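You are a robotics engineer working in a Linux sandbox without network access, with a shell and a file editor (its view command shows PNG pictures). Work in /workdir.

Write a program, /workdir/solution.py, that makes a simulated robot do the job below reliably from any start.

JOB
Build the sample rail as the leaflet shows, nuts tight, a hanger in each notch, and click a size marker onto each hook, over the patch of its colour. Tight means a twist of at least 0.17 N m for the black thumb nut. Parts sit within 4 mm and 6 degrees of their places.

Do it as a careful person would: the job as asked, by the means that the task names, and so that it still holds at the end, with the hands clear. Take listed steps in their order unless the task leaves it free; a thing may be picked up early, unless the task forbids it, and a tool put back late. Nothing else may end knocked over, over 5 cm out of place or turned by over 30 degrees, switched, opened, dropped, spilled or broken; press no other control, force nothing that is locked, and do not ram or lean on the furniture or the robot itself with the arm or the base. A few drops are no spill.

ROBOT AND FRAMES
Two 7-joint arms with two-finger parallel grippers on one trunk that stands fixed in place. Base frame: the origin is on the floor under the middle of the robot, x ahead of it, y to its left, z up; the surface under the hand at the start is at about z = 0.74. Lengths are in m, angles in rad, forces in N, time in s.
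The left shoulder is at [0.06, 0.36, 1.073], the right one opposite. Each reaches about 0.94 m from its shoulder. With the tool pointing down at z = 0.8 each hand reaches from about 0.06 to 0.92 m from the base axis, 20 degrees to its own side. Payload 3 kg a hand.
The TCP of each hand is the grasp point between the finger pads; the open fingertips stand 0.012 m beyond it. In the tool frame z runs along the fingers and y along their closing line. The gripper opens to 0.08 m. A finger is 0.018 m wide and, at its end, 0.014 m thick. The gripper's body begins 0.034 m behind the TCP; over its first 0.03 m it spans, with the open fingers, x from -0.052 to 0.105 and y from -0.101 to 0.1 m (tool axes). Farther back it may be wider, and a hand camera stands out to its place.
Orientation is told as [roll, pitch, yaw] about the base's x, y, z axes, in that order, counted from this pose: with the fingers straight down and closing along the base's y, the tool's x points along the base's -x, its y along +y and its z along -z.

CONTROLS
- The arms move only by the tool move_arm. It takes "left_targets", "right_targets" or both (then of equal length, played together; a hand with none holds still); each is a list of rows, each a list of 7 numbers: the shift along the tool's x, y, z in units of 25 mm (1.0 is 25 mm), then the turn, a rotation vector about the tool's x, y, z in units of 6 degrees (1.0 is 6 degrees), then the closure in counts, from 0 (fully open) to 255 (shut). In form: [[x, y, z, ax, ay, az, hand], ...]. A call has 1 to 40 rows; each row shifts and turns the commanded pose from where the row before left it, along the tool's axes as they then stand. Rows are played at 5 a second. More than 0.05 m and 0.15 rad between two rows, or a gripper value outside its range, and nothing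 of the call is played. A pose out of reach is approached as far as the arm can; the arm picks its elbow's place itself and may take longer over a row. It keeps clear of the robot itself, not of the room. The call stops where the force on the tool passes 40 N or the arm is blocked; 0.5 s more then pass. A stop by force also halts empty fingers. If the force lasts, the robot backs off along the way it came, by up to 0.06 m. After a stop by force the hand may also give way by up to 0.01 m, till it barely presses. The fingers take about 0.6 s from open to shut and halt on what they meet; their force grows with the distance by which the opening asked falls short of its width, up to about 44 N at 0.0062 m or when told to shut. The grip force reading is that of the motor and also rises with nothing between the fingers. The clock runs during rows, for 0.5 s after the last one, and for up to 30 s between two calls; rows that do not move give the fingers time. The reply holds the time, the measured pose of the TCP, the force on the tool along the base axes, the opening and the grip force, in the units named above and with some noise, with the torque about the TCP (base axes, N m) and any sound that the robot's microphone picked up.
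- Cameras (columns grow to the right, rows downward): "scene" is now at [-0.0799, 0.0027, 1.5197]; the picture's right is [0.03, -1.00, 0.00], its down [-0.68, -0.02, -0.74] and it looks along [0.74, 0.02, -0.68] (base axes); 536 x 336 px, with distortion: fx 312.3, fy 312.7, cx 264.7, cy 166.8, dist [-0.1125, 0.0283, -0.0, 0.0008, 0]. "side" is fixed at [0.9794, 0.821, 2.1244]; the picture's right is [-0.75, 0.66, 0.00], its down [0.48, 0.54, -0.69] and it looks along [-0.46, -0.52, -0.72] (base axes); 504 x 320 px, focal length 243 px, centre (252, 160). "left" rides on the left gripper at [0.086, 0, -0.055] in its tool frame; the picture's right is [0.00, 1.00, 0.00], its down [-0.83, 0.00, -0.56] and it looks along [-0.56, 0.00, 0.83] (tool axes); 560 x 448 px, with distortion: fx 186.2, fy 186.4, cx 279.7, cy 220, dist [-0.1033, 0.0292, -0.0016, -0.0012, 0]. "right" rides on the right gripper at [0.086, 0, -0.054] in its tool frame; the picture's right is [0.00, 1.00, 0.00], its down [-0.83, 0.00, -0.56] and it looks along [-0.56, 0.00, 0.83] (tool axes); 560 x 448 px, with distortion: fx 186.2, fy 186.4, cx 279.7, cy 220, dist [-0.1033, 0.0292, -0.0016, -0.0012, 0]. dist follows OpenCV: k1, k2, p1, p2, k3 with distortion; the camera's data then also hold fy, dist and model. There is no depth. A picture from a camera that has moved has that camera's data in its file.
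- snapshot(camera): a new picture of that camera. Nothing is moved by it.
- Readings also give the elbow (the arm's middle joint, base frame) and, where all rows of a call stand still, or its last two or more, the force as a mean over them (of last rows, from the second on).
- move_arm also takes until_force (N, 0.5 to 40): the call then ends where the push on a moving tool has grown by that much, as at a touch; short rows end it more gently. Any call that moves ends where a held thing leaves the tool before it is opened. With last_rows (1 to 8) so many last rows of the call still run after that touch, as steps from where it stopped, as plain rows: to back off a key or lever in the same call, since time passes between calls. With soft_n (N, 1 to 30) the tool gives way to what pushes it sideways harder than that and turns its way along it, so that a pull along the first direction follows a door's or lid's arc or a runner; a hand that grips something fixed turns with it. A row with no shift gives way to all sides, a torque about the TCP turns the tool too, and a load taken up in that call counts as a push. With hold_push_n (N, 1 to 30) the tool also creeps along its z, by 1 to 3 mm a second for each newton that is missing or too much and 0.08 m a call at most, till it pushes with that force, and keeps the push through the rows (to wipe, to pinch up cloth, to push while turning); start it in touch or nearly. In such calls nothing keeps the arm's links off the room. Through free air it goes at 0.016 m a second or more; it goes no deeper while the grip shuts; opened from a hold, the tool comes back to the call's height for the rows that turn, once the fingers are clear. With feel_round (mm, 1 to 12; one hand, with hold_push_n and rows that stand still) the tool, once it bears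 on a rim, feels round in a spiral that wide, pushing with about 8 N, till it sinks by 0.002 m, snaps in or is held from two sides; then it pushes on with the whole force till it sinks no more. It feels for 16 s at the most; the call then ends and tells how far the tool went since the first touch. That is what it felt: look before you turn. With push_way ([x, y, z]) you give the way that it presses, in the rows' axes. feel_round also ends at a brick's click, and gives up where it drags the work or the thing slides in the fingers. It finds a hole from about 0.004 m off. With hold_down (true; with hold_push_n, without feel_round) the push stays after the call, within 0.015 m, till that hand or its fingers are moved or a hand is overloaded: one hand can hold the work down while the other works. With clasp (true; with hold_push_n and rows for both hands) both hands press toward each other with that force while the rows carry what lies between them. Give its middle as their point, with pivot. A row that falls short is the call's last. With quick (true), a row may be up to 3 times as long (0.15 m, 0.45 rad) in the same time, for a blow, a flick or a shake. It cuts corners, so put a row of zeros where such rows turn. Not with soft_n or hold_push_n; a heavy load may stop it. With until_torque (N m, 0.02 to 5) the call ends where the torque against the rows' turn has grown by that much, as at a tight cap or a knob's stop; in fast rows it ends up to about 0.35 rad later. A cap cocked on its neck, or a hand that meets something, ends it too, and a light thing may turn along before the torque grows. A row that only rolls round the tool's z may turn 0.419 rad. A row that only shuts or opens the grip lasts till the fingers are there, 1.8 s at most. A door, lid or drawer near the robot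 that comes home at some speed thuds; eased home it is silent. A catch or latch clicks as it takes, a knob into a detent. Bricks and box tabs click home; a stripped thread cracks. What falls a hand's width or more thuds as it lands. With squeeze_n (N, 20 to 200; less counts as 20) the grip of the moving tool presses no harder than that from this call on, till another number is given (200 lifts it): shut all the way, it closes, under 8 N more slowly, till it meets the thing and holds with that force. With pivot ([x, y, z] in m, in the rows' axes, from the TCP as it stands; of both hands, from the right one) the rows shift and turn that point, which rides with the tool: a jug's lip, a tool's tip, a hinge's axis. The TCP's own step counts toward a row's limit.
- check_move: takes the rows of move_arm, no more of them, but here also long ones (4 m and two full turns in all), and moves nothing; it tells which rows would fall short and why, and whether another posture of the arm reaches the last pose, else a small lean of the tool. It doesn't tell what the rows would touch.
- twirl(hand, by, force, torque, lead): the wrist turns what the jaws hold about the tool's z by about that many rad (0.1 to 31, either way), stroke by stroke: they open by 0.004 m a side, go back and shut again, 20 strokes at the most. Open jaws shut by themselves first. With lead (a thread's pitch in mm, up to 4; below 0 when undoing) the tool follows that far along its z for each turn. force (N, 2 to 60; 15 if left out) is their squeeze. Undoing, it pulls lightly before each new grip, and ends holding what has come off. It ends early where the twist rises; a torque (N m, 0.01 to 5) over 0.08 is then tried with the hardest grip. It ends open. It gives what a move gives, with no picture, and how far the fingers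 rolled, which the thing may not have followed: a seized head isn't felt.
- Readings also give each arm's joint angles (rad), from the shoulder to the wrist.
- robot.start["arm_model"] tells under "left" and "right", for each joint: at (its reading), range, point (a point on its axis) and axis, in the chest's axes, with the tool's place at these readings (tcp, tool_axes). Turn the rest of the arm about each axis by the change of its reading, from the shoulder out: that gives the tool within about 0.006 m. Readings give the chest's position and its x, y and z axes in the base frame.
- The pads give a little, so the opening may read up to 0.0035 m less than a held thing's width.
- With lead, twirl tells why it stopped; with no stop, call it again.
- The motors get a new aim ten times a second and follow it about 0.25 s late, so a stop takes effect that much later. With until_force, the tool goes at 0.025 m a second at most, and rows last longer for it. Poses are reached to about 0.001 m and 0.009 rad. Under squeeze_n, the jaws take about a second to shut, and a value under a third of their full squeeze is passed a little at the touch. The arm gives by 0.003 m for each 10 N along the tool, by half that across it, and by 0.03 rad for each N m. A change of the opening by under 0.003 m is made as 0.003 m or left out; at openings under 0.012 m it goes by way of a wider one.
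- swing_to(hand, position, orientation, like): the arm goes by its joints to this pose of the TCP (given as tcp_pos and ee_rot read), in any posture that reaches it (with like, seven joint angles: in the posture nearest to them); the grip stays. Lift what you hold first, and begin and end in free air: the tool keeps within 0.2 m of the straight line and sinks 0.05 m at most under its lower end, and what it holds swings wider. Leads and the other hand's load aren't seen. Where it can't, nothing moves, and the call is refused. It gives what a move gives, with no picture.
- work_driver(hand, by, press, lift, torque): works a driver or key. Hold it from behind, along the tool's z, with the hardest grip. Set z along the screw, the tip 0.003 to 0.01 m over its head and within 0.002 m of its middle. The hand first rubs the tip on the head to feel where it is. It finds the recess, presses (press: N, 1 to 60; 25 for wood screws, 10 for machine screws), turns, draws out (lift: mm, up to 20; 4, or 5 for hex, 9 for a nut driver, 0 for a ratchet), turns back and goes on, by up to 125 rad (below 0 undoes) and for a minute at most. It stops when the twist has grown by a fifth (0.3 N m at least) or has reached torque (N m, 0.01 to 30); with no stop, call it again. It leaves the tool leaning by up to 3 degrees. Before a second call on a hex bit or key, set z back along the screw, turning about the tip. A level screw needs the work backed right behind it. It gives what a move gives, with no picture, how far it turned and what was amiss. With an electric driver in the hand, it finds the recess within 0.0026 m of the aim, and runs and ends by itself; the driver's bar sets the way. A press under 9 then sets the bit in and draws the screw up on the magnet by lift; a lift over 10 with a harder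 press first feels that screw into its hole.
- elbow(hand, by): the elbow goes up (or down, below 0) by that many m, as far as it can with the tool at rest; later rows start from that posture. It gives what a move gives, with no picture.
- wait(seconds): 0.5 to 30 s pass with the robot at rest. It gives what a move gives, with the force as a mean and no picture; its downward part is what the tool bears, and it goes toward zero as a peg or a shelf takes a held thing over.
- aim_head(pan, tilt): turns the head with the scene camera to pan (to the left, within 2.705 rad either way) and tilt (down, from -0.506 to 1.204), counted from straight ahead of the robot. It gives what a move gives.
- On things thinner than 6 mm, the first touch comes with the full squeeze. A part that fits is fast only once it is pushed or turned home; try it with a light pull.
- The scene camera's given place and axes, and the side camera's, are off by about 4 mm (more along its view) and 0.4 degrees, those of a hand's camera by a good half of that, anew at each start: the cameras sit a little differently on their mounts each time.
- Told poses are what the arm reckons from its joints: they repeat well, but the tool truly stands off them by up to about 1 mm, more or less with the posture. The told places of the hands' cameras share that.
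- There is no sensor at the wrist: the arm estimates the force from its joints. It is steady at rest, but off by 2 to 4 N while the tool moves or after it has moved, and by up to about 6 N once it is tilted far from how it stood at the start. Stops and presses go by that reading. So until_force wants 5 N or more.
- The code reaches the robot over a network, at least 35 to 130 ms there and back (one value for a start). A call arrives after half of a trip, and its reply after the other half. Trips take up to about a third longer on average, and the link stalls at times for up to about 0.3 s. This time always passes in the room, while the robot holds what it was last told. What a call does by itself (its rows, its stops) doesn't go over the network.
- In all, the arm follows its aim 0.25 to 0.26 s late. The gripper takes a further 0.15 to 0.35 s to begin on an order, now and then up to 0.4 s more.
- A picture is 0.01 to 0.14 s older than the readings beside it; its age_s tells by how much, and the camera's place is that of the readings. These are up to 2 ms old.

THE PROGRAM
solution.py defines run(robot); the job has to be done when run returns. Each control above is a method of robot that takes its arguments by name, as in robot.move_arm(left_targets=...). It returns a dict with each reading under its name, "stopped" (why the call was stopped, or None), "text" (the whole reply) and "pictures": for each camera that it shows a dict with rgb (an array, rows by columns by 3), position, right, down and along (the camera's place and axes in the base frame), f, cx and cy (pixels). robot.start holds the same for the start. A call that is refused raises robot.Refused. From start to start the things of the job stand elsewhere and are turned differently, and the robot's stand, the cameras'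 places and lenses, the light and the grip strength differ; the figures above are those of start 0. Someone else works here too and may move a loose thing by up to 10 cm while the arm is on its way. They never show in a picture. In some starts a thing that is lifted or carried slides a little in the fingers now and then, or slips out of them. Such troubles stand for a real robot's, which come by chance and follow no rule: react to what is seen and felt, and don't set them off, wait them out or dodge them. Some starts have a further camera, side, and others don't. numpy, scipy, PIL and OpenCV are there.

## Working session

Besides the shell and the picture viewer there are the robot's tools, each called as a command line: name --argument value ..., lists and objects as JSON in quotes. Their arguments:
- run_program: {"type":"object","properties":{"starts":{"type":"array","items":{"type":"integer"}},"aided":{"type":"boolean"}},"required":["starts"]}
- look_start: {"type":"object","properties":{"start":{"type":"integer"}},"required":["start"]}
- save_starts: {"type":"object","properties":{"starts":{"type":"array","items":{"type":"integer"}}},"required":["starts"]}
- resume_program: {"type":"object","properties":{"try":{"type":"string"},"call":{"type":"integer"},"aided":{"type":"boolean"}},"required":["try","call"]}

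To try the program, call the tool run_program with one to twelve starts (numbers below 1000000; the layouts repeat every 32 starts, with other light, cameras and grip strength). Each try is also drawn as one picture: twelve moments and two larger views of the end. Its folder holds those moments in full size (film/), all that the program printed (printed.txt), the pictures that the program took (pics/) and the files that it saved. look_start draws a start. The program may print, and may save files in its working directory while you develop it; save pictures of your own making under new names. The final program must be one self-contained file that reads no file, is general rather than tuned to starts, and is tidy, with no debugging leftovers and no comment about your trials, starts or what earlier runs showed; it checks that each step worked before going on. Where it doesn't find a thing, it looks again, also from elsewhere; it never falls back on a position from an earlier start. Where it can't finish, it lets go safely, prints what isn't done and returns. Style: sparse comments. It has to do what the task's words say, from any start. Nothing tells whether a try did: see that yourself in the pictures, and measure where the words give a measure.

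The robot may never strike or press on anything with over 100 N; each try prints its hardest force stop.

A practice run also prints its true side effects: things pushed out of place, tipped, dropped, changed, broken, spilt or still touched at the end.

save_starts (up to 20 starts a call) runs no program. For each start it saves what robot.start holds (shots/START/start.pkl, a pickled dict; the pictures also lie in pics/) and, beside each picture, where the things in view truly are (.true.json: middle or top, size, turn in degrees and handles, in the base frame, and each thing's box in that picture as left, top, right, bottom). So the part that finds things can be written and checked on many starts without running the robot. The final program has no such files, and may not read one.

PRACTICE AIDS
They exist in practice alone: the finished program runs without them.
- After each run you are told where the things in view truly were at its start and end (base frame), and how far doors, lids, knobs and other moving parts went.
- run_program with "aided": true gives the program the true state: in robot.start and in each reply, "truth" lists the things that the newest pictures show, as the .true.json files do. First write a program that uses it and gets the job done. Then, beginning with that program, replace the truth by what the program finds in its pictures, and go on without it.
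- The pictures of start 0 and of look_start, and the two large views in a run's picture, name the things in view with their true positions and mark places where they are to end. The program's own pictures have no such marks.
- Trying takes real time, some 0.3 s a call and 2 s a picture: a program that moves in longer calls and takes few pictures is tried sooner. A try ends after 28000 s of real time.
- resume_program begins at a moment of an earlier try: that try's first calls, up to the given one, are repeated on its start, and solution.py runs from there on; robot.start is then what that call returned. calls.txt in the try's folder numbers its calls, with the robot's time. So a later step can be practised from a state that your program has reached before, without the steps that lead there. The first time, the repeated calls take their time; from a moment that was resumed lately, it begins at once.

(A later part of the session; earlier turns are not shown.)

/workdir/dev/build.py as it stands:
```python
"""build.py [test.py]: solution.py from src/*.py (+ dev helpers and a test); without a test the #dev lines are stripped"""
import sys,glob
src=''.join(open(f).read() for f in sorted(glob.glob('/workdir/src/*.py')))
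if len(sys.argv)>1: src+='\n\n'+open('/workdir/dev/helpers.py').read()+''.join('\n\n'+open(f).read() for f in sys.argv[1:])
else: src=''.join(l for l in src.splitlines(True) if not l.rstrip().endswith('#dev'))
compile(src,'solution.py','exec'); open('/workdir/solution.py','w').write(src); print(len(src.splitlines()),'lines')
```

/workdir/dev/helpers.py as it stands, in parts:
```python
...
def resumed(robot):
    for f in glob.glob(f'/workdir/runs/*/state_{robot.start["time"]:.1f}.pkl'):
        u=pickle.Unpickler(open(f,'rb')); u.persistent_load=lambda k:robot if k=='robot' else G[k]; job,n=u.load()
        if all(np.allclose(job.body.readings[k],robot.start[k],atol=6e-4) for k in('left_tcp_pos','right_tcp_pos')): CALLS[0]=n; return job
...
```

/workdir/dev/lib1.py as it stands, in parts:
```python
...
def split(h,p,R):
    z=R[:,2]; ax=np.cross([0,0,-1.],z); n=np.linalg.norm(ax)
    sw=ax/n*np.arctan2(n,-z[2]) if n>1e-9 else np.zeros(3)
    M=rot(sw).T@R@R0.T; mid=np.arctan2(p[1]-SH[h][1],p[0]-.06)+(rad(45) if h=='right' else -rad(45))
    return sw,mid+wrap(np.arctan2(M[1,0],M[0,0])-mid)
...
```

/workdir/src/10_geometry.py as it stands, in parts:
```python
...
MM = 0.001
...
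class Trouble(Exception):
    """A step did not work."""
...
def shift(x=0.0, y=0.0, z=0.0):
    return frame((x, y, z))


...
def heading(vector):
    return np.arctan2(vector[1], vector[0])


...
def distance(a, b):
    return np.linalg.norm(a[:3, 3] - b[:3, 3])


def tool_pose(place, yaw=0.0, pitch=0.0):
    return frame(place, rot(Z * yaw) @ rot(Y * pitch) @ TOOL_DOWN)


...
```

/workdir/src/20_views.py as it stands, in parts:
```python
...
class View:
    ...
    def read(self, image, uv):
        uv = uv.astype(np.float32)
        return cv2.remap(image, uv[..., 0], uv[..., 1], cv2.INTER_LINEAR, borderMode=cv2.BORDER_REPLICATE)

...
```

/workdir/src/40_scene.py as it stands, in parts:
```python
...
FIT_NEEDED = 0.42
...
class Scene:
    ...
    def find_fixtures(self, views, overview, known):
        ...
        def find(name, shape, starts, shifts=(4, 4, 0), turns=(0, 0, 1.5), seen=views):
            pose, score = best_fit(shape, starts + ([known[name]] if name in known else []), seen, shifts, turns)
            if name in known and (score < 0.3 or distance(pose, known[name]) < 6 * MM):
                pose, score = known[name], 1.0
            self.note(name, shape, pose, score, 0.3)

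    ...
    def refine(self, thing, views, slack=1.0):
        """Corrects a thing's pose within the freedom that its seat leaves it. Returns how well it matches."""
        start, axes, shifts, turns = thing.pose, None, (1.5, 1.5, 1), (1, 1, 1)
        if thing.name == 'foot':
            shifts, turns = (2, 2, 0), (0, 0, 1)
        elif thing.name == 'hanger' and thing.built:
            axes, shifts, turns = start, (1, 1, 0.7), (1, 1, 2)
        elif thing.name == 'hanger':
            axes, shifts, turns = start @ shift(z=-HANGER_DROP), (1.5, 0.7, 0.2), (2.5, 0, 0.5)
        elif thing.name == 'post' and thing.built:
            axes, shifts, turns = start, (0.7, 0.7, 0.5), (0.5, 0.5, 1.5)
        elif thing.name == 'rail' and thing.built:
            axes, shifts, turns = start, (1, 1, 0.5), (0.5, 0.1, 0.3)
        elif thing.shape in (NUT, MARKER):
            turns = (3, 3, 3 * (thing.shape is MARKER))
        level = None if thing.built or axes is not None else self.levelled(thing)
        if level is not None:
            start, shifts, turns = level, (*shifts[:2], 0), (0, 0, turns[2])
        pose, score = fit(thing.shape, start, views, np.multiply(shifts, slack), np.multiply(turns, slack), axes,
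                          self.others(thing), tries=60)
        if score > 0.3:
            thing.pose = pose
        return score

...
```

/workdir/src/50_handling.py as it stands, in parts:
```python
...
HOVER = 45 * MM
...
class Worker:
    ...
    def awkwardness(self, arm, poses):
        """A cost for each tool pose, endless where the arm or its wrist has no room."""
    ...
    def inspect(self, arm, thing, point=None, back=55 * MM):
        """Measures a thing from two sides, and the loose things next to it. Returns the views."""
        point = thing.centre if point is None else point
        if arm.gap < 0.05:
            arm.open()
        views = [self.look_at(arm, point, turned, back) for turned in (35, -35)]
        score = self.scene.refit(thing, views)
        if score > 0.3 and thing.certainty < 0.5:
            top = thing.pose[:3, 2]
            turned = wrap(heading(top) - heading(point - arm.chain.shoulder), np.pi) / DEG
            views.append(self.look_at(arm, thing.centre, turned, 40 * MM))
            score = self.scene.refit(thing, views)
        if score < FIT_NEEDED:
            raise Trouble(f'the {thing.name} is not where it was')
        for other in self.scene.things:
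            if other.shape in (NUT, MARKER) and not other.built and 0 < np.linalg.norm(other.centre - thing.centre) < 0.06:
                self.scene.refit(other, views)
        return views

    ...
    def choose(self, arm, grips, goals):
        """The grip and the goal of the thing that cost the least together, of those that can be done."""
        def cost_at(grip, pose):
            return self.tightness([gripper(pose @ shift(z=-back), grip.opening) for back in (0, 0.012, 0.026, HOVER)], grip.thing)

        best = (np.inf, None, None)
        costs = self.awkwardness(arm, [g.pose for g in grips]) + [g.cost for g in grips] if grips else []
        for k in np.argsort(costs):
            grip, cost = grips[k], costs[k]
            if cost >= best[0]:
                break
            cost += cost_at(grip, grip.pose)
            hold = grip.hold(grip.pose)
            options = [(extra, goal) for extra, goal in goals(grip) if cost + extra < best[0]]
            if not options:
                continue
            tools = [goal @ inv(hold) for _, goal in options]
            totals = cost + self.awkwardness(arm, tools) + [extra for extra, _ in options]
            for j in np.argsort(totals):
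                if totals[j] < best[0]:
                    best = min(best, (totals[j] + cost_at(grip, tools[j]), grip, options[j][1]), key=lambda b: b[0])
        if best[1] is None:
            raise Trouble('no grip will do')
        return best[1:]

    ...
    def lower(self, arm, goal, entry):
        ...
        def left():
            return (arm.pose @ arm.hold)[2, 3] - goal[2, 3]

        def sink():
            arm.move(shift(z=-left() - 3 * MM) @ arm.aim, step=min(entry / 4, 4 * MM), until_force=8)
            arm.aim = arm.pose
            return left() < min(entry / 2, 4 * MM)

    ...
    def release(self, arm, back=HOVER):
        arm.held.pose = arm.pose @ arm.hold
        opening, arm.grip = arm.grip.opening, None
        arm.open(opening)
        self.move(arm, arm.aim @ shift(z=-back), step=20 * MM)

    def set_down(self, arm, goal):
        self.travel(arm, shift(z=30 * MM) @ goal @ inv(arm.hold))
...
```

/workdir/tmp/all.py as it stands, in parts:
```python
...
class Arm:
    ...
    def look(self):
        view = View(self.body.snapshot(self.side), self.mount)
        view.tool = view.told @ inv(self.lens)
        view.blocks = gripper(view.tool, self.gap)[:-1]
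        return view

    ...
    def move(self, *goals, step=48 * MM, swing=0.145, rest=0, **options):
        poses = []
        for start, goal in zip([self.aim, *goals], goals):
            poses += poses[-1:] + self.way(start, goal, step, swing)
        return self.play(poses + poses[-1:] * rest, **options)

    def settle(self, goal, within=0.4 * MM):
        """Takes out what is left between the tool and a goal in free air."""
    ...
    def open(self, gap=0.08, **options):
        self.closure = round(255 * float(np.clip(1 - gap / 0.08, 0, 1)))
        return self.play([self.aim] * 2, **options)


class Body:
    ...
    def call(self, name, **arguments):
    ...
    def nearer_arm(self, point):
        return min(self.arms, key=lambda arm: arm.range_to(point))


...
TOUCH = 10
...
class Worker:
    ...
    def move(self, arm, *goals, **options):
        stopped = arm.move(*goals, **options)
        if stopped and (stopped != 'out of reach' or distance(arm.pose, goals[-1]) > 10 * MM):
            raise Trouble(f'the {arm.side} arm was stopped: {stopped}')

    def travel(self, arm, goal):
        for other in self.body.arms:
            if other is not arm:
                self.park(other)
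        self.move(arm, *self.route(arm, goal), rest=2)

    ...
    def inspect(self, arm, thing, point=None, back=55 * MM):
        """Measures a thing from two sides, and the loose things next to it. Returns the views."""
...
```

```bash
cd /workdir && cat runs/015_start11/log.txt | cut -c1-230 | sed -n '151,400p' | grep -v "refit 2\|refine [34]" | head -110
```

```text
786#434p106   press 19 [-0.4  0.9 -0.5] [-0.2 -4.3  1.1] heard: snap
790#438p107   refine 1 s0.60 c1.0 yellow [613, 56, 939] err[-0.1, 0.6, -1.1] y4.7 t1.1 /y4 t0
791#439p107 == the orange marker cpu58
804#445p110   refit 3 s0.52 c0.3 orange [587, -474, 756] err[1.0, -0.6, 0.0] y162.9 t90.0 /y-17 t90
804#445p110   choose [1. 0. 0.] tilt-20 r[586, -476, 764] lean[19, -6] spin73 -> r[631, -550, 758] lean[35, 35] spin-45 cpu1.2
813#451p111   grasp gap27.6 39.8 r[585, -476, 765] lean[19, -6] spin73
819#454p112   hold gap27.6 d[-1.3, -0.0, 0.7][0.0, -1.7, -0.0] orange [625, -545, 783] err[0.6, 0.9, -1.0] y45.2 t21.9 /y-134 t21 | before [0.3, 1.2, 0.4]
825#458p112    ['right hand out of reach, approached as far as the arm can: row 3 (row 3: the arm is stretched; short by 0.017 m and 0.0 rad)'] [[-1.5, 0.9, -2.3]]
825#458p112 !! the right arm was stopped: out of reach
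846#472p117 survey 0.546 foot[620, -45, 760] leaf[1040, -53, 870] boar[744, -376, 748] rack[748, 281, 744] red[778, -495, 750] purp[663, -451, 757] blue[879, -450, 760] gree[718, -451, 757]
873#485p123 survey 0.546 foot[620, -45, 760] leaf[1040, -53, 870] boar[744, -376, 748] rack[748, 281, 744] oran[622, -549, 749] red[776, -493, 754] purp[663, -450, 759] blue[879, -450, 759] gree[717, -450, 758]
896#489p125   choose [-0. -1. -0.] tilt0 r[624, -549, 756] lean[0, 0] spin41 -> r[616, 15, 946] lean[0, 0] spin5 cpu0.1
906#495p126   grasp gap15.3 39.6 r[623, -550, 756] lean[0, 0] spin42
912#498p127   hold gap15.3 d[-1.0, -0.0, -0.1][-0.0, 0.2, 0.0] orange [616, 15, 991] err[0.6, 1.0, 0.2] y-175.2 t0.1 /y-175 t0 | before [-0.4, 0.9, 0.1]
912#498p127   refine 1 s0.75  hanger [615, 14, 874] err[-1.6, 0.9, 1.7] y4.6 t0.8 /y5 t0
920#506p127    ['heard: snap'] [[-1.1, -2.6, 15.6]]
921#507p127   press 19 [ 1.1  0.2 -1.1] [-0.5 -1.9  0.9] heard: snap
924#511p128   refine 1 s0.58 c0.9 orange [617, 14, 939] err[0.7, 0.7, -0.9] y-175.2 t3.7 /y-175 t0
925#512p128 == the red marker cpu92
935#518p131   refit 3 s0.69 c0.3 red [779, -494, 751] err[1.6, -0.3, -2.1] y56.9 t85.3 /y-122 t82
935#518p131   choose [1. 0. 0.] tilt-20 r[777, -493, 759] lean[-3, -22] spin-35 -> r[606, -525, 757] lean[35, 35] spin-45 cpu0.5
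944#524p132   grasp gap27.7 39.9 r[777, -494, 760] lean[-3, -22] spin-35
948#527p133   hold gap27.7 d[0.7, 0.0, -4.2][-0.1, 6.2, 0.0] red [603, -523, 787] err[1.2, 0.2, 1.2] y45.0 t9.0 /y-136 t10 | before [-0.6, 2.0, -2.0]
961#536p135   choose [-0. -1. -0.] tilt0 r[605, -525, 756] lean[0, 0] spin44 -> r[620, -27, 947] lean[1, 0] spin5 cpu0.1
971#542p136   grasp gap15.3 39.9 r[606, -526, 756] lean[0, 0] spin43
976#545p137   hold gap15.3 d[-0.8, -0.0, -0.0][-0.0, 0.9, -0.0] red [620, -28, 990] err[-0.1, 0.3, 0.3] y-175.0 t0.8 /y-175 t1 | before [-0.9, 0.3, 0.3]
976#545p137   refine 1 s0.75  hanger [618, -28, 874] err[-0.7, 1.1, 1.7] y4.7 t1.0 /y5 t0
984#552p137    ['heard: snap'] [[-1.1, -1.1, 16.7]]
985#553p137   press 19 [ 0.8  0.2 -0.8] [-0.6  0.4  0.7] heard: snap
988#557p138   refine 1 s0.68 c0.7 red [620, -28, 939] err[0.2, 0.9, -1.0] y-175.3 t3.5 /y-175 t0
990#558p138 == the purple marker cpu96
997#562p140   choose [-0. -1. -0.] tilt0 r[664, -451, 764] lean[0, 0] spin-1 -> r[622, -65, 946] lean[0, -1] spin5 cpu0.2
1006#568p141   grasp gap16.0 39.8 r[664, -452, 762] lean[0, 0] spin-0
1011#571p142   hold gap16.0 d[-1.1, -0.0, 0.1][-0.0, 0.6, -0.0] purple [623, -65, 990] err[0.0, 0.6, 0.1] y-175.2 t0.2 /y5 t1 | before [-1.1, 0.5, 0.2]
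1011#571p142   refine 1 s0.75  hanger [622, -66, 874] err[-0.8, 1.3, 1.8] y4.8 t0.6 /y5 t0
1018#578p142    ['heard: snap'] [[-3.3, -1.6, 16.2]]
1019#579p142   press 19 [ 1.   0.7 -0.8] [-1.7 -1.3  1.8] heard: snap
1023#583p143   refine 1 s0.55 c0.9 purple [623, -66, 939] err[0.0, 1.2, -0.9] y-175.3 t3.4 /y5 t0
1024#584p143 == the blue marker cpu98
1032#588p145 !! the blue is not where it was
1053#602p150 survey 0.546 foot[620, -45, 760] leaf[1040, -53, 870] boar[744, -376, 748] rack[748, 281, 744] blue[879, -449, 762] gree[717, -451, 756]
1069#606p152 !! the blue is not where it was
1089#620p157 survey 0.546 foot[620, -45, 760] leaf[1040, -53, 870] boar[744, -376, 748] rack[748, 281, 744] blue[878, -449, 762] gree[717, -450, 757]
1105#624p159 !! the blue is not where it was
1126#638p164 survey 0.546 foot[620, -45, 760] leaf[1040, -53, 870] boar[744, -376, 748] rack[748, 281, 744] blue[878, -449, 761] gree[717, -451, 756]
1142#642p166 !! the blue is not where it was
1162#656p171 survey 0.546 foot[620, -45, 760] leaf[1040, -53, 870] boar[744, -376, 748] rack[748, 281, 744] blue[878, -449, 762] gree[717, -450, 757]
1178#660p173 !! the blue is not where it was
1183#663p173 end cpu142
```

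```bash
cd /workdir && cat > tests/tw.py <<'EOF'
def run(robot):
    J[0]=job=resumed(robot)
    end=-1; self=job
    nut = self.placed['nut', end]
    arm = self.body.nearer_arm(nut.centre)
    self.inspect(arm, nut, back=45 * MM)
    ahead = heading(nut.centre - arm.chain.shoulder)
    tool = tool_pose(nut.centre+Z*10*MM, ahead)
    arm.open(0.036)
    self.travel(arm, shift(z=30 * MM) @ tool)
    self.move(arm, tool, step=5 * MM, until_force=TOUCH)
    arm.settle(tool)
    for k in range(5):
        r = self.body.call('twirl', hand=arm.side, by=31, force=15, torque=0.25, lead=1.0)
        print(r['stopped'],[l for l in r['text'].split('\n') if not l.startswith(('chest','head ','left_j','right','left_e'))], [k for k in r if not k.startswith(('left','right','chest'))])
        arm.look(); print([(q['name'],q['centre'],q['yaw']) for q in self.body.readings['truth'] if 'nut' in q['name']])
        if float(r['fingers rolled'])<3: break
EOF
python dev/build.py tests/tw.py
```

```text
1722 lines
```

resume_program --try "015_start11" --call 186 --aided true

```text
start 11: the program ran to its end; ended at 473 s after 15 calls; force stops 0; side effects: none; picture: runs/016_start11/film.png
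truly, at the start (base frame, m): rail foot middle [0.755, -0.061, 0.759], turned -82.0 degrees; rail post middle [0.703, -0.347, 0.765], turned -90.0 degrees; rail post middle [0.703, -0.395, 0.765], turned -90.0 degrees; notched rail middle [0.745, -0.299, 0.765], turned 0.0 degrees; small hanger middle [0.777, 0.363, 0.812], turned -19.0 degrees; small hanger middle [0.765, 0.329, 0.812], turned -19.0 degrees; small hanger middle [0.754, 0.295, 0.812], turned -19.0 degrees; small hanger middle [0.743, 0.26, 0.812], turned -19.0 degrees; small hanger middle [0.731, 0.226, 0.812], turned -19.0 degrees; small hanger middle [0.72, 0.192, 0.812], turned -19.0 degrees; black thumb nut middle [0.843, -0.345, 0.754], turned 8.0 degrees; black thumb nut middle [0.855, -0.398, 0.754], turned -180.0 degrees; yellow size marker middle [0.668, -0.5, 0.751], turned -146.0 degrees; orange size marker middle [0.586, -0.473, 0.756], turned -17.0 degrees; red size marker middle [0.777, -0.494, 0.753], turned -122.0 degrees; purple size marker middle [0.664, -0.452, 0.758], turned 0.0 degrees
truly, at the end (base frame, m): rail foot middle [0.62, -0.046, 0.759], turned -86.0 degrees; rail post middle [0.609, 0.102, 0.842], turned 2.0 degrees; rail post middle [0.631, -0.194, 0.842], turned 4.0 degrees; notched rail middle [0.62, -0.045, 0.918], turned 94.0 degrees; small hanger middle [0.777, 0.363, 0.812], turned -19.0 degrees; small hanger middle [0.765, 0.329, 0.812], turned -19.0 degrees; small hanger middle [0.754, 0.295, 0.812], turned -19.0 degrees; small hanger middle [0.743, 0.26, 0.812], turned -19.0 degrees; small hanger middle [0.731, 0.226, 0.812], turned -19.0 degrees; small hanger middle [0.72, 0.192, 0.812], turned -19.0 degrees; black thumb nut middle [0.609, 0.102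, 0.929], turned 21.0 degrees; yellow size marker middle [0.668, -0.5, 0.751], turned -146.0 degrees; orange size marker middle [0.586, -0.473, 0.756], turned -17.0 degrees; red size marker middle [0.777, -0.494, 0.753], turned -122.0 degrees; purple size marker middle [0.664, -0.452, 0.758], turned 0.0 degrees; blue size marker middle [0.88, -0.451, 0.758], turned 0.0 degrees
None ['time: 385.5', 'left_tcp_pos: [0.6085, 0.1024, 0.9413]', 'left_ft_force: [0.6, 0.3, -0.4]', 'left_mean force: [0.6, 0.29, -0.48]', 'left_wrist_torque: [0.11, 0.0, -0.09]', 'left_finger_gap: 0.0357', 'left_gripper_force: 0.1', 'fingers rolled: 19.548', 'strokes: 7'] ['stopped', 'text', 'time', 'head pan, tilt', 'fingers rolled', 'strokes', 'truth', 'pictures']
[('black thumb nut', [0.609, 0.101, 0.932], 2.0), ('black thumb nut', [0.855, -0.398, 0.754], -180.0)]
None ['time: 447.1', 'left_tcp_pos: [0.6072, 0.1006, 0.9403]', 'left_ft_force: [0.1, -0.2, -1.4]', 'left_mean force: [0.29, -0.22, -1.36]', 'left_wrist_torque: [0.01, 0.19, 0.01]', 'left_finger_gap: 0.0357', 'left_gripper_force: 0.0', 'fingers rolled: 15.708', 'strokes: 6'] ['stopped', 'text', 'time', 'head pan, tilt', 'fingers rolled', 'strokes', 'truth', 'pictures']
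[('black thumb nut', [0.609, 0.101, 0.929], -176.0), ('black thumb nut', [0.855, -0.398, 0.754], -180.0)]
the twist at the wrist rose to the torque asked for ['time: 472.5', 'left_tcp_pos: [0.6084, 0.1019, 0.9393]', 'left_ft_force: [-0.4, 0.1, -1.2]', 'left_mean force: [-0.44, 0.06, -1.14]', 'left_wrist_torque: [0.07, 0.05, 0.04]', 'left_finger_gap: 0.0359', 'left_gripper_force: 0.1', 'fingers rolled: 2.618', 'strokes: 3', 'stopped: the twist at the wrist rose to the torque asked for'] ['stopped', 'text', 'time', 'head pan, tilt', 'fingers rolled', 'strokes', 'truth', 'pictures']
[('black thumb nut', [0.609, 0.102, 0.929], 21.0), ('black thumb nut', [0.855, -0.398, 0.754], -180.0)]
```

```bash
cd /workdir
cat runs/015_start7/log.txt | cut -c1-250 | sed -n '/== the rail/,/== the first nut/p;/== hanger 1/,$p' | grep -v "refit 2\|refine [34]" | head -90
```

```text
166#95p23 == the rail cpu18
188#108p29   choose [0. 1. 0.] tilt0 r[735, -203, 771] lean[0, 0] spin-0 -> r[641, 8, 924] lean[0, 0] spin92 cpu0.1
197#114p30   grasp gap8.3 40.0 r[736, -203, 779] lean[0, -1] spin-0
203#117p31   hold gap8.3 d[0.4, 0.2, -1.6][-0.0, 2.4, 0.2] rail [640, 27, 965] err[0.0, -2.2, 3.5] y91.4 t2.9 /y91 t3 | before [0.1, -1.8, 2.7]
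210#122p31    ["stopped in row 9 (right hand): the force on the tool changed by as much as was asked; the commanded pose now lies on the row's line, as far along as the tool got"] [[0.6, 0.4, 0.3]]
210#122p31   lower True [ 0.4 -0.2  3.3] [0.6 0.4 0.3] [ 0.07 -0.11  0.04]
213#125p32   refine 1 s0.76  rail [641, 28, 920] err[0.4, -1.8, 1.6] y92.0 t0.4 /y92 t0
214#126p32 == the first nut cpu20
471#209p52 == hanger 1 cpu25
483#214p54   choose [0. 1. 0.] tilt0 l[733, 277, 873] lean[1, 0] spin-11 -> l[644, -69, 941] lean[0, 0] spin-178 cpu0.1
488#217p55   refine 1 s0.75  hanger [730, 280, 811] err[-2.2, 0.5, -0.8] y-11.2 t0.1 /y-11 t0
492#220p55   grasp gap6.3 40.0 l[730, 279, 873] lean[0, 0] spin-11
500#223p56   hold gap5.6 d[-0.1, -0.0, 1.6][0.1, -0.3, -0.1] hanger [781, 136, 893] err[1.4, -0.2, 2.1] y-177.2 t0.2 /y-177 t0 | before [1.8, -0.2, 3.7]
505#225p57   hold gap5.6 d[0.1, -0.1, -0.2][-0.0, -0.1, -0.0] hanger [690, -68, 895] err[0.7, -0.1, 2.8] y-177.7 t0.2 /y-178 t0 | before [0.6, -0.1, 2.6]
505#225p57   refine 1 s0.55  rail [641, 29, 919] err[-0.3, 0.4, 0.6] y92.5 t0.2 /y92 t0
514#233p58   refine 1 s0.58  hanger [646, -71, 872] err[1.0, -0.2, -1.0] y-177.4 t0.3 /y-177 t0
515#234p58 == hanger 2 cpu26
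515#234p58   choose [0. 1. 0.] tilt0 l[737, 314, 874] lean[0, 0] spin-11 -> l[643, -31, 941] lean[0, 0] spin-177 cpu0.1
522#237p59   refine 1 s0.73  hanger [737, 315, 812] err[-2.3, -0.1, 0.2] y-11.2 t0.2 /y-11 t0
526#240p59   grasp gap6.3 40.2 l[736, 315, 874] lean[0, 0] spin-11
534#243p60   hold gap6.3 d[-0.3, 0.0, -2.3][0.0, -0.3, 0.0] hanger [781, 136, 896] err[1.0, 0.1, 1.5] y-176.9 t0.3 /y-177 t0 | before [1.6, 0.2, -0.8]
538#245p61   hold gap6.3 d[0.5, -0.1, -0.8][-0.0, -0.3, -0.0] hanger [689, -29, 894] err[1.2, 0.2, 2.5] y-177.1 t0.3 /y-177 t0 | before [1.0, 0.1, 1.8]
538#245p61   refine 1 s0.52  rail [641, 29, 919] err[0.2, 0.3, 0.5] y92.4 t0.6 /y92 t0
546#251p62   refine 1 s0.64  hanger [644, -32, 872] err[2.2, -1.9, -0.9] y-177.6 t0.5 /y-178 t2
547#252p62 == hanger 3 cpu27
547#252p62   choose [0. 1. 0.] tilt0 l[744, 350, 873] lean[0, 0] spin-11 -> l[642, 9, 941] lean[0, 1] spin-178 cpu0.1
553#255p63   refine 1 s0.72  hanger [744, 350, 812] err[-2.3, -0.1, -0.1] y-11.3 t0.3 /y-11 t0
558#258p63   grasp gap6.3 40.1 l[745, 350, 872] lean[0, 0] spin-12
564#260p63    ['heard: thud, thud', 'stopped in row 20 (left hand): the held thing left the tool; the commanded pose is now the measured one'] [[0.3, -1.4, -0.3]]
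564#260p63 !! the left arm was stopped: stopped in row 20 (left hand): the held thing left the tool; the commanded pose is now the measured one
586#274p68 survey 0.549 foot[642, 28, 760] leaf[1048, 31, 870] boar[755, -283, 748] rack[747, 367, 744] hang[758, 420, 811] hang[750, 379, 812] hang[765, 455, 811] yell[781, -356, 761] oran[578, -377, 754] red[835, -357, 761] purp[831, -409, 753] blu
612#287p74 survey 0.549 foot[642, 28, 760] leaf[1048, 31, 870] boar[755, -283, 748] rack[747, 367, 744] hang[751, 385, 811] hang[758, 420, 811] hang[765, 455, 811] yell[779, -355, 767] oran[578, -378, 754] red[833, -357, 764] purp[829, -409, 756] blu
612#287p74   choose [0. 1. 0.] tilt0 l[751, 385, 873] lean[0, 0] spin-11 -> l[642, 9, 941] lean[0, 1] spin-178 cpu0.1
630#290p75   refine 1 s0.72  hanger [751, 385, 811] err[-1.3, 0.5, -0.6] y-11.3 t0.3 /y-11 t0
634#293p75   grasp gap6.3 40.0 l[750, 386, 873] lean[0, 0] spin-11
642#296p76   hold gap6.3 d[-0.3, 0.0, -2.5][0.1, -0.3, -0.1] hanger [781, 136, 895] err[1.2, 0.0, 2.0] y-177.2 t0.7 /y-177 t0 | before [1.7, -0.0, -0.5]
645#298p77   hold gap6.3 d[0.7, 0.1, -0.8][0.0, -0.3, -0.0] hanger [687, 11, 894] err[1.0, -0.6, 2.4] y-177.6 t1.0 /y-178 t0 | before [0.6, -0.6, 1.6]
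645#298p77   refine 1 s0.49  rail [641, 28, 919] err[0.8, -0.3, 0.7] y92.4 t1.1 /y92 t0
654#305p78   refine 1 s0.69  hanger [642, 9, 873] err[1.5, -0.2, -0.1] y-177.2 t0.9 /y-178 t0
656#306p78 == hanger 4 cpu52
656#306p78   choose [0. 1. 0.] tilt0 l[757, 420, 873] lean[1, 0] spin-11 -> l[640, 48, 941] lean[0, 1] spin-178 cpu0.1
662#309p79   refine 1 s0.73  hanger [758, 421, 811] err[-1.3, -0.4, -0.9] y-11.1 t0.2 /y-11 t0
666#312p79   grasp gap6.3 40.0 l[758, 421, 871] lean[0, 0] spin-11
673#315p80   hold gap6.3 d[0.3, 0.1, -1.0][-0.1, -0.3, 0.0] hanger [780, 134, 891] err[2.1, -0.3, -0.9] y-177.5 t1.5 /y-177 t1 | before [2.0, -0.2, -1.9]
676#317p81   hold gap6.3 d[0.2, 0.1, -3.0][0.0, -0.4, 0.0] hanger [683, 50, 895] err[1.0, -0.5, 2.3] y-177.6 t1.7 /y-177 t1 | before [1.1, -0.4, -0.7]
676#317p81   refine 1 s0.44  rail [640, 29, 918] err[-0.2, -0.6, 0.4] y92.5 t1.5 /y92 t0
684#322p81    ["stopped in row 13 (left hand): the force on the tool changed by as much as was asked; the commanded pose now lies on the row's line, as far along as the tool got"] [[1.2, 0.2, -0.5]]
688#323p81 !! the hanger does not go into its notch
693#325p82   hold gap6.3 d[0.3, -0.1, -0.2][0.1, -0.0, -0.1] hanger [758, 420, 840] err[-1.9, 0.4, 2.3] y-11.2 t0.3 /y-11 t1 | before [-1.6, 0.5, 2.1]
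696#327p82    ["stopped in row 5 (left hand): the force on the tool changed by as much as was asked; the commanded pose now lies on the row's line, as far along as the tool got"] [[0.2, -0.8, -0.5]]
722#344p87 survey 0.549 foot[642, 28, 760] leaf[1048, 31, 870] boar[755, -283, 748] rack[632, -690, 744] yell[782, -357, 760] oran[578, -378, 754] red[835, -357, 761] purp[832, -410, 752] blue[857, -324, 758] gree[728, -357, 761]
748#357p93 survey 0.549 foot[642, 28, 760] leaf[1048, 31, 870] boar[755, -283, 748] rack[747, 367, 744] hang[758, 420, 811] hang[765, 455, 812] yell[778, -356, 767] oran[578, -378, 754] red[833, -357, 764] purp[830, -410, 756] blue[857, -324, 757] gr
748#357p93   choose [0. 1. 0.] tilt0 l[758, 419, 873] lean[0, 0] spin-11 -> l[639, 49, 941] lean[0, 2] spin-178 cpu0.1
767#360p94   refine 1 s0.73  hanger [758, 421, 811] err[-1.7, 0.5, -0.5] y-11.2 t0.1 /y-11 t0
772#363p94   grasp gap6.3 40.1 l[759, 421, 873] lean[0, 1] spin-11
778#366p95   hold gap6.3 d[0.4, 0.0, -0.2][0.1, -0.2, -0.1] hanger [781, 136, 890] err[2.2, -0.4, -0.9] y-177.2 t2.2 /y-177 t2 | before [2.0, -0.5, -1.1]
781#368p96   hold gap6.3 d[0.0, 0.1, -3.4][0.1, -0.4, -0.0] hanger [684, 51, 897] err[1.4, 0.0, 2.9] y-177.5 t2.6 /y-178 t2 | before [1.6, 0.1, -0.5]
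781#368p96   refine 1 s0.45  rail [640, 30, 918] err[-0.0, -0.1, 0.4] y92.5 t1.9 /y92 t0
791#376p97   refine 1 s0.62  hanger [640, 50, 872] err[1.9, 1.2, -0.6] y-177.4 t0.7 /y-177 t2
793#377p97 == hanger 5 cpu78
793#377p97   choose [0. 1. 0.] tilt0 l[765, 455, 873] lean[0, 0] spin-11 -> l[638, 90, 941] lean[0, 2] spin-177 cpu0.1
799#380p98   refine 1 s0.72  hanger [765, 456, 812] err[-1.2, -0.1, -0.4] y-11.1 t0.2 /y-11 t0
804#383p98   grasp gap6.3 39.6 l[765, 457, 874] lean[0, 0] spin-11
810#386p99   hold gap6.3 d[-0.2, -0.0, -2.2][0.1, -0.3, -0.1] hanger [780, 136, 891] err[1.7, -0.7, 2.3] y-177.3 t2.3 /y-177 t2 | before [2.1, -0.7, 0.1]
813#388p100   hold gap6.3 d[0.3, 0.1, -0.4][0.1, -0.3, -0.0] hanger [682, 92, 892] err[1.1, -0.9, 2.5] y-177.3 t2.2 /y-177 t2 | before [1.1, -0.8, 2.1]
813#388p100   refine 1 s0.40  rail [640, 30, 918] err[0.3, -0.1, 0.5] y92.6 t2.3 /y92 t0
822#396p101   refine 1 s0.57  hanger [639, 88, 872] err[1.9, -0.4, -0.6] y-177.3 t0.6 /y-177 t0
824#397p101 == hanger 6 cpu79
824#397p101 !! no hanger is to be seen
848#411p106 survey 0.549 foot[642, 28, 760] leaf[1048, 31, 870] boar[755, -283, 748] rack[747, 367, 744] yell[782, -357, 760] oran[578, -378, 755] red[835, -357, 762] purp[830, -409, 754] blue[856, -324, 758] gree[727, -357, 762]
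877#424p112 survey 0.549 foot[642, 28, 760] leaf[1048, 31, 870] boar[755, -283, 748] rack[747, 367, 744] yell[781, -356, 764] oran[578, -378, 754] red[834, -357, 763] purp[830, -409, 756] blue[857, -324, 758] gree[727, -357, 761]
877#424p112 !! no hanger is to be seen
914#437p117 survey 0.549 foot[642, 28, 760] leaf[1048, 31, 870] boar[755, -283, 748] rack[747, 367, 744] yell[782, -356, 761] oran[578, -378, 754] red[836, -358, 760] purp[831, -409, 753] blue[858, -325, 758] gree[727, -357, 762]
946#450p123 survey 0.549 foot[642, 28, 760] leaf[1048, 31, 870] boar[755, -283, 748] rack[747, 367, 744] yell[780, -356, 765] oran[578, -378, 754] red[834, -357, 763] purp[829, -409, 757] blue[857, -324, 757] gree[727, -357, 761]
946#450p123 !! no hanger is to be seen
982#463p128 survey 0.549 foot[642, 28, 760] leaf[1048, 31, 870] boar[755, -283, 748] rack[747, 367, 744] yell[782, -357, 760] oran[579, -378, 754] red[835, -357, 761] purp[831, -409, 753] blue[857, -324, 759] gree[728, -357, 762]
1011#476p134 survey 0.549 foot[642, 28, 760] leaf[1048, 31, 870] boar[755, -283, 748] rack[747, 367, 744] yell[779, -356, 766] oran[578, -378, 754] red[834, -358, 763] purp[830, -410, 756] blue[858, -324, 756] gree[727, -357, 761]
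1011#476p134 !! no hanger is to be seen
1047#489p139 survey 0.549 foot[642, 28, 760] leaf[1048, 31, 870] boar[755, -283, 748] rack[747, 367, 744] yell[782, -357, 759] oran[578, -378, 754] red[836, -358, 761] purp[831, -410, 753] blue[858, -324, 757] gree[728, -357, 761]
1078#502p145 survey 0.549 foot[642, 28, 760] leaf[1048, 31, 870] boar[755, -283, 748] rack[747, 367, 744] yell[779, -356, 765] oran[578, -378, 753] red[835, -358, 762] purp[830, -410, 756] blue[860, -325, 754] gree[728, -358, 761]
1078#502p145 !! no hanger is to be seen
1098#504p145 end cpu203
```

```bash
cd /workdir && sed -n '/== the rail/,/== the first nut/p' runs/015_start7/log.txt | cut -c1-200 | head -8; python - <<'EOF'
import re
def sub(f,a,b,n=1):
    s=open(f).read(); assert s.count(a)>=1,(f,a); open(f,'w').write(s.replace(a,b) if n==0 else s.replace(a,b,n))
f='src/40_scene.py'
sub(f,"""axes, shifts, turns = start, (1, 1, 0.5), (0.5, 0.1, 0.3)""","""axes, shifts, turns = start, (1, 1, 0.5), (0, 0, 0.3)""")
sub(f,"""            if name in known and (score < 0.3 or distance(pose, known[name]) < 6 * MM):
                pose, score = known[name], 1.0
""","""            if name in known and not 6 * MM < distance(pose, known[name]) * (score > 0.3) < 0.15:
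                pose, score = known[name], 1.0
""")
f='src/50_handling.py'
sub(f,"""        if score < FIT_NEEDED:
            raise Trouble(f'the {thing.name} is not where it was')""","""        if score < 0.33:
            raise Trouble(f'the {thing.name} is not where it was')""")
sub(f,"""        best = (np.inf, None, None)
        costs = self.awkwardness(arm, [g.pose for g in grips]) + [g.cost for g in grips] if grips else []
""","""        def strain(poses):
            both = self.awkwardness(arm, [pose @ shift(z=-back) for pose in poses for back in (0, HOVER)])
            return both.reshape(-1, 2).max(1)

        best = (np.inf, None, None)
        costs = strain([g.pose for g in grips]) + [g.cost for g in grips] if grips else []
""")
sub(f,"totals = cost + self.awkwardness(arm, tools) + [extra","totals = cost + strain(tools) + [extra")
sub(f,"return left() < min(entry / 2, 4 * MM)","return left() < min(entry / 2, 8 * MM)")
sub(f,"""        self.move(arm, arm.aim @ shift(z=-back), step=20 * MM)

    def set_down""","""        arm.move(arm.aim @ shift(z=-back), step=20 * MM)

    def set_down""")
EOF
```

```text
166#95p23 == the rail cpu18
175#100p25   refit 2 s0.63  post [646, -120, 842] err[0.3, -1.2, 0.1] y90.6 t0.2 /y2 t0
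182#104p27   refit 2 s0.61  post [636, 175, 842] err[0.8, -1.6, -0.5] y92.4 t0.1 /y2 t0
188#108p29   refit 2 s0.69  rail [755, -203, 765] err[-0.2, -1.4, 0.0] y-0.0 t0.0 /y0 t0
188#108p29   choose [0. 1. 0.] tilt0 r[735, -203, 771] lean[0, 0] spin-0 -> r[641, 8, 924] lean[0, 0] spin92 cpu0.1
192#111p30   refine 3 s0.70  rail [755, -203, 765] err[-0.3, -1.2, 0.0] y-0.0 t0.0 /y0 t0
197#114p30   grasp gap8.3 40.0 r[736, -203, 779] lean[0, -1] spin-0
203#117p31   hold gap8.3 d[0.4, 0.2, -1.6][-0.0, 2.4, 0.2] rail [640, 27, 965] err[0.0, -2.2, 3.5] y91.4 t2.9 /y91 t3 | before [0.1, -1.8, 2.7]
```

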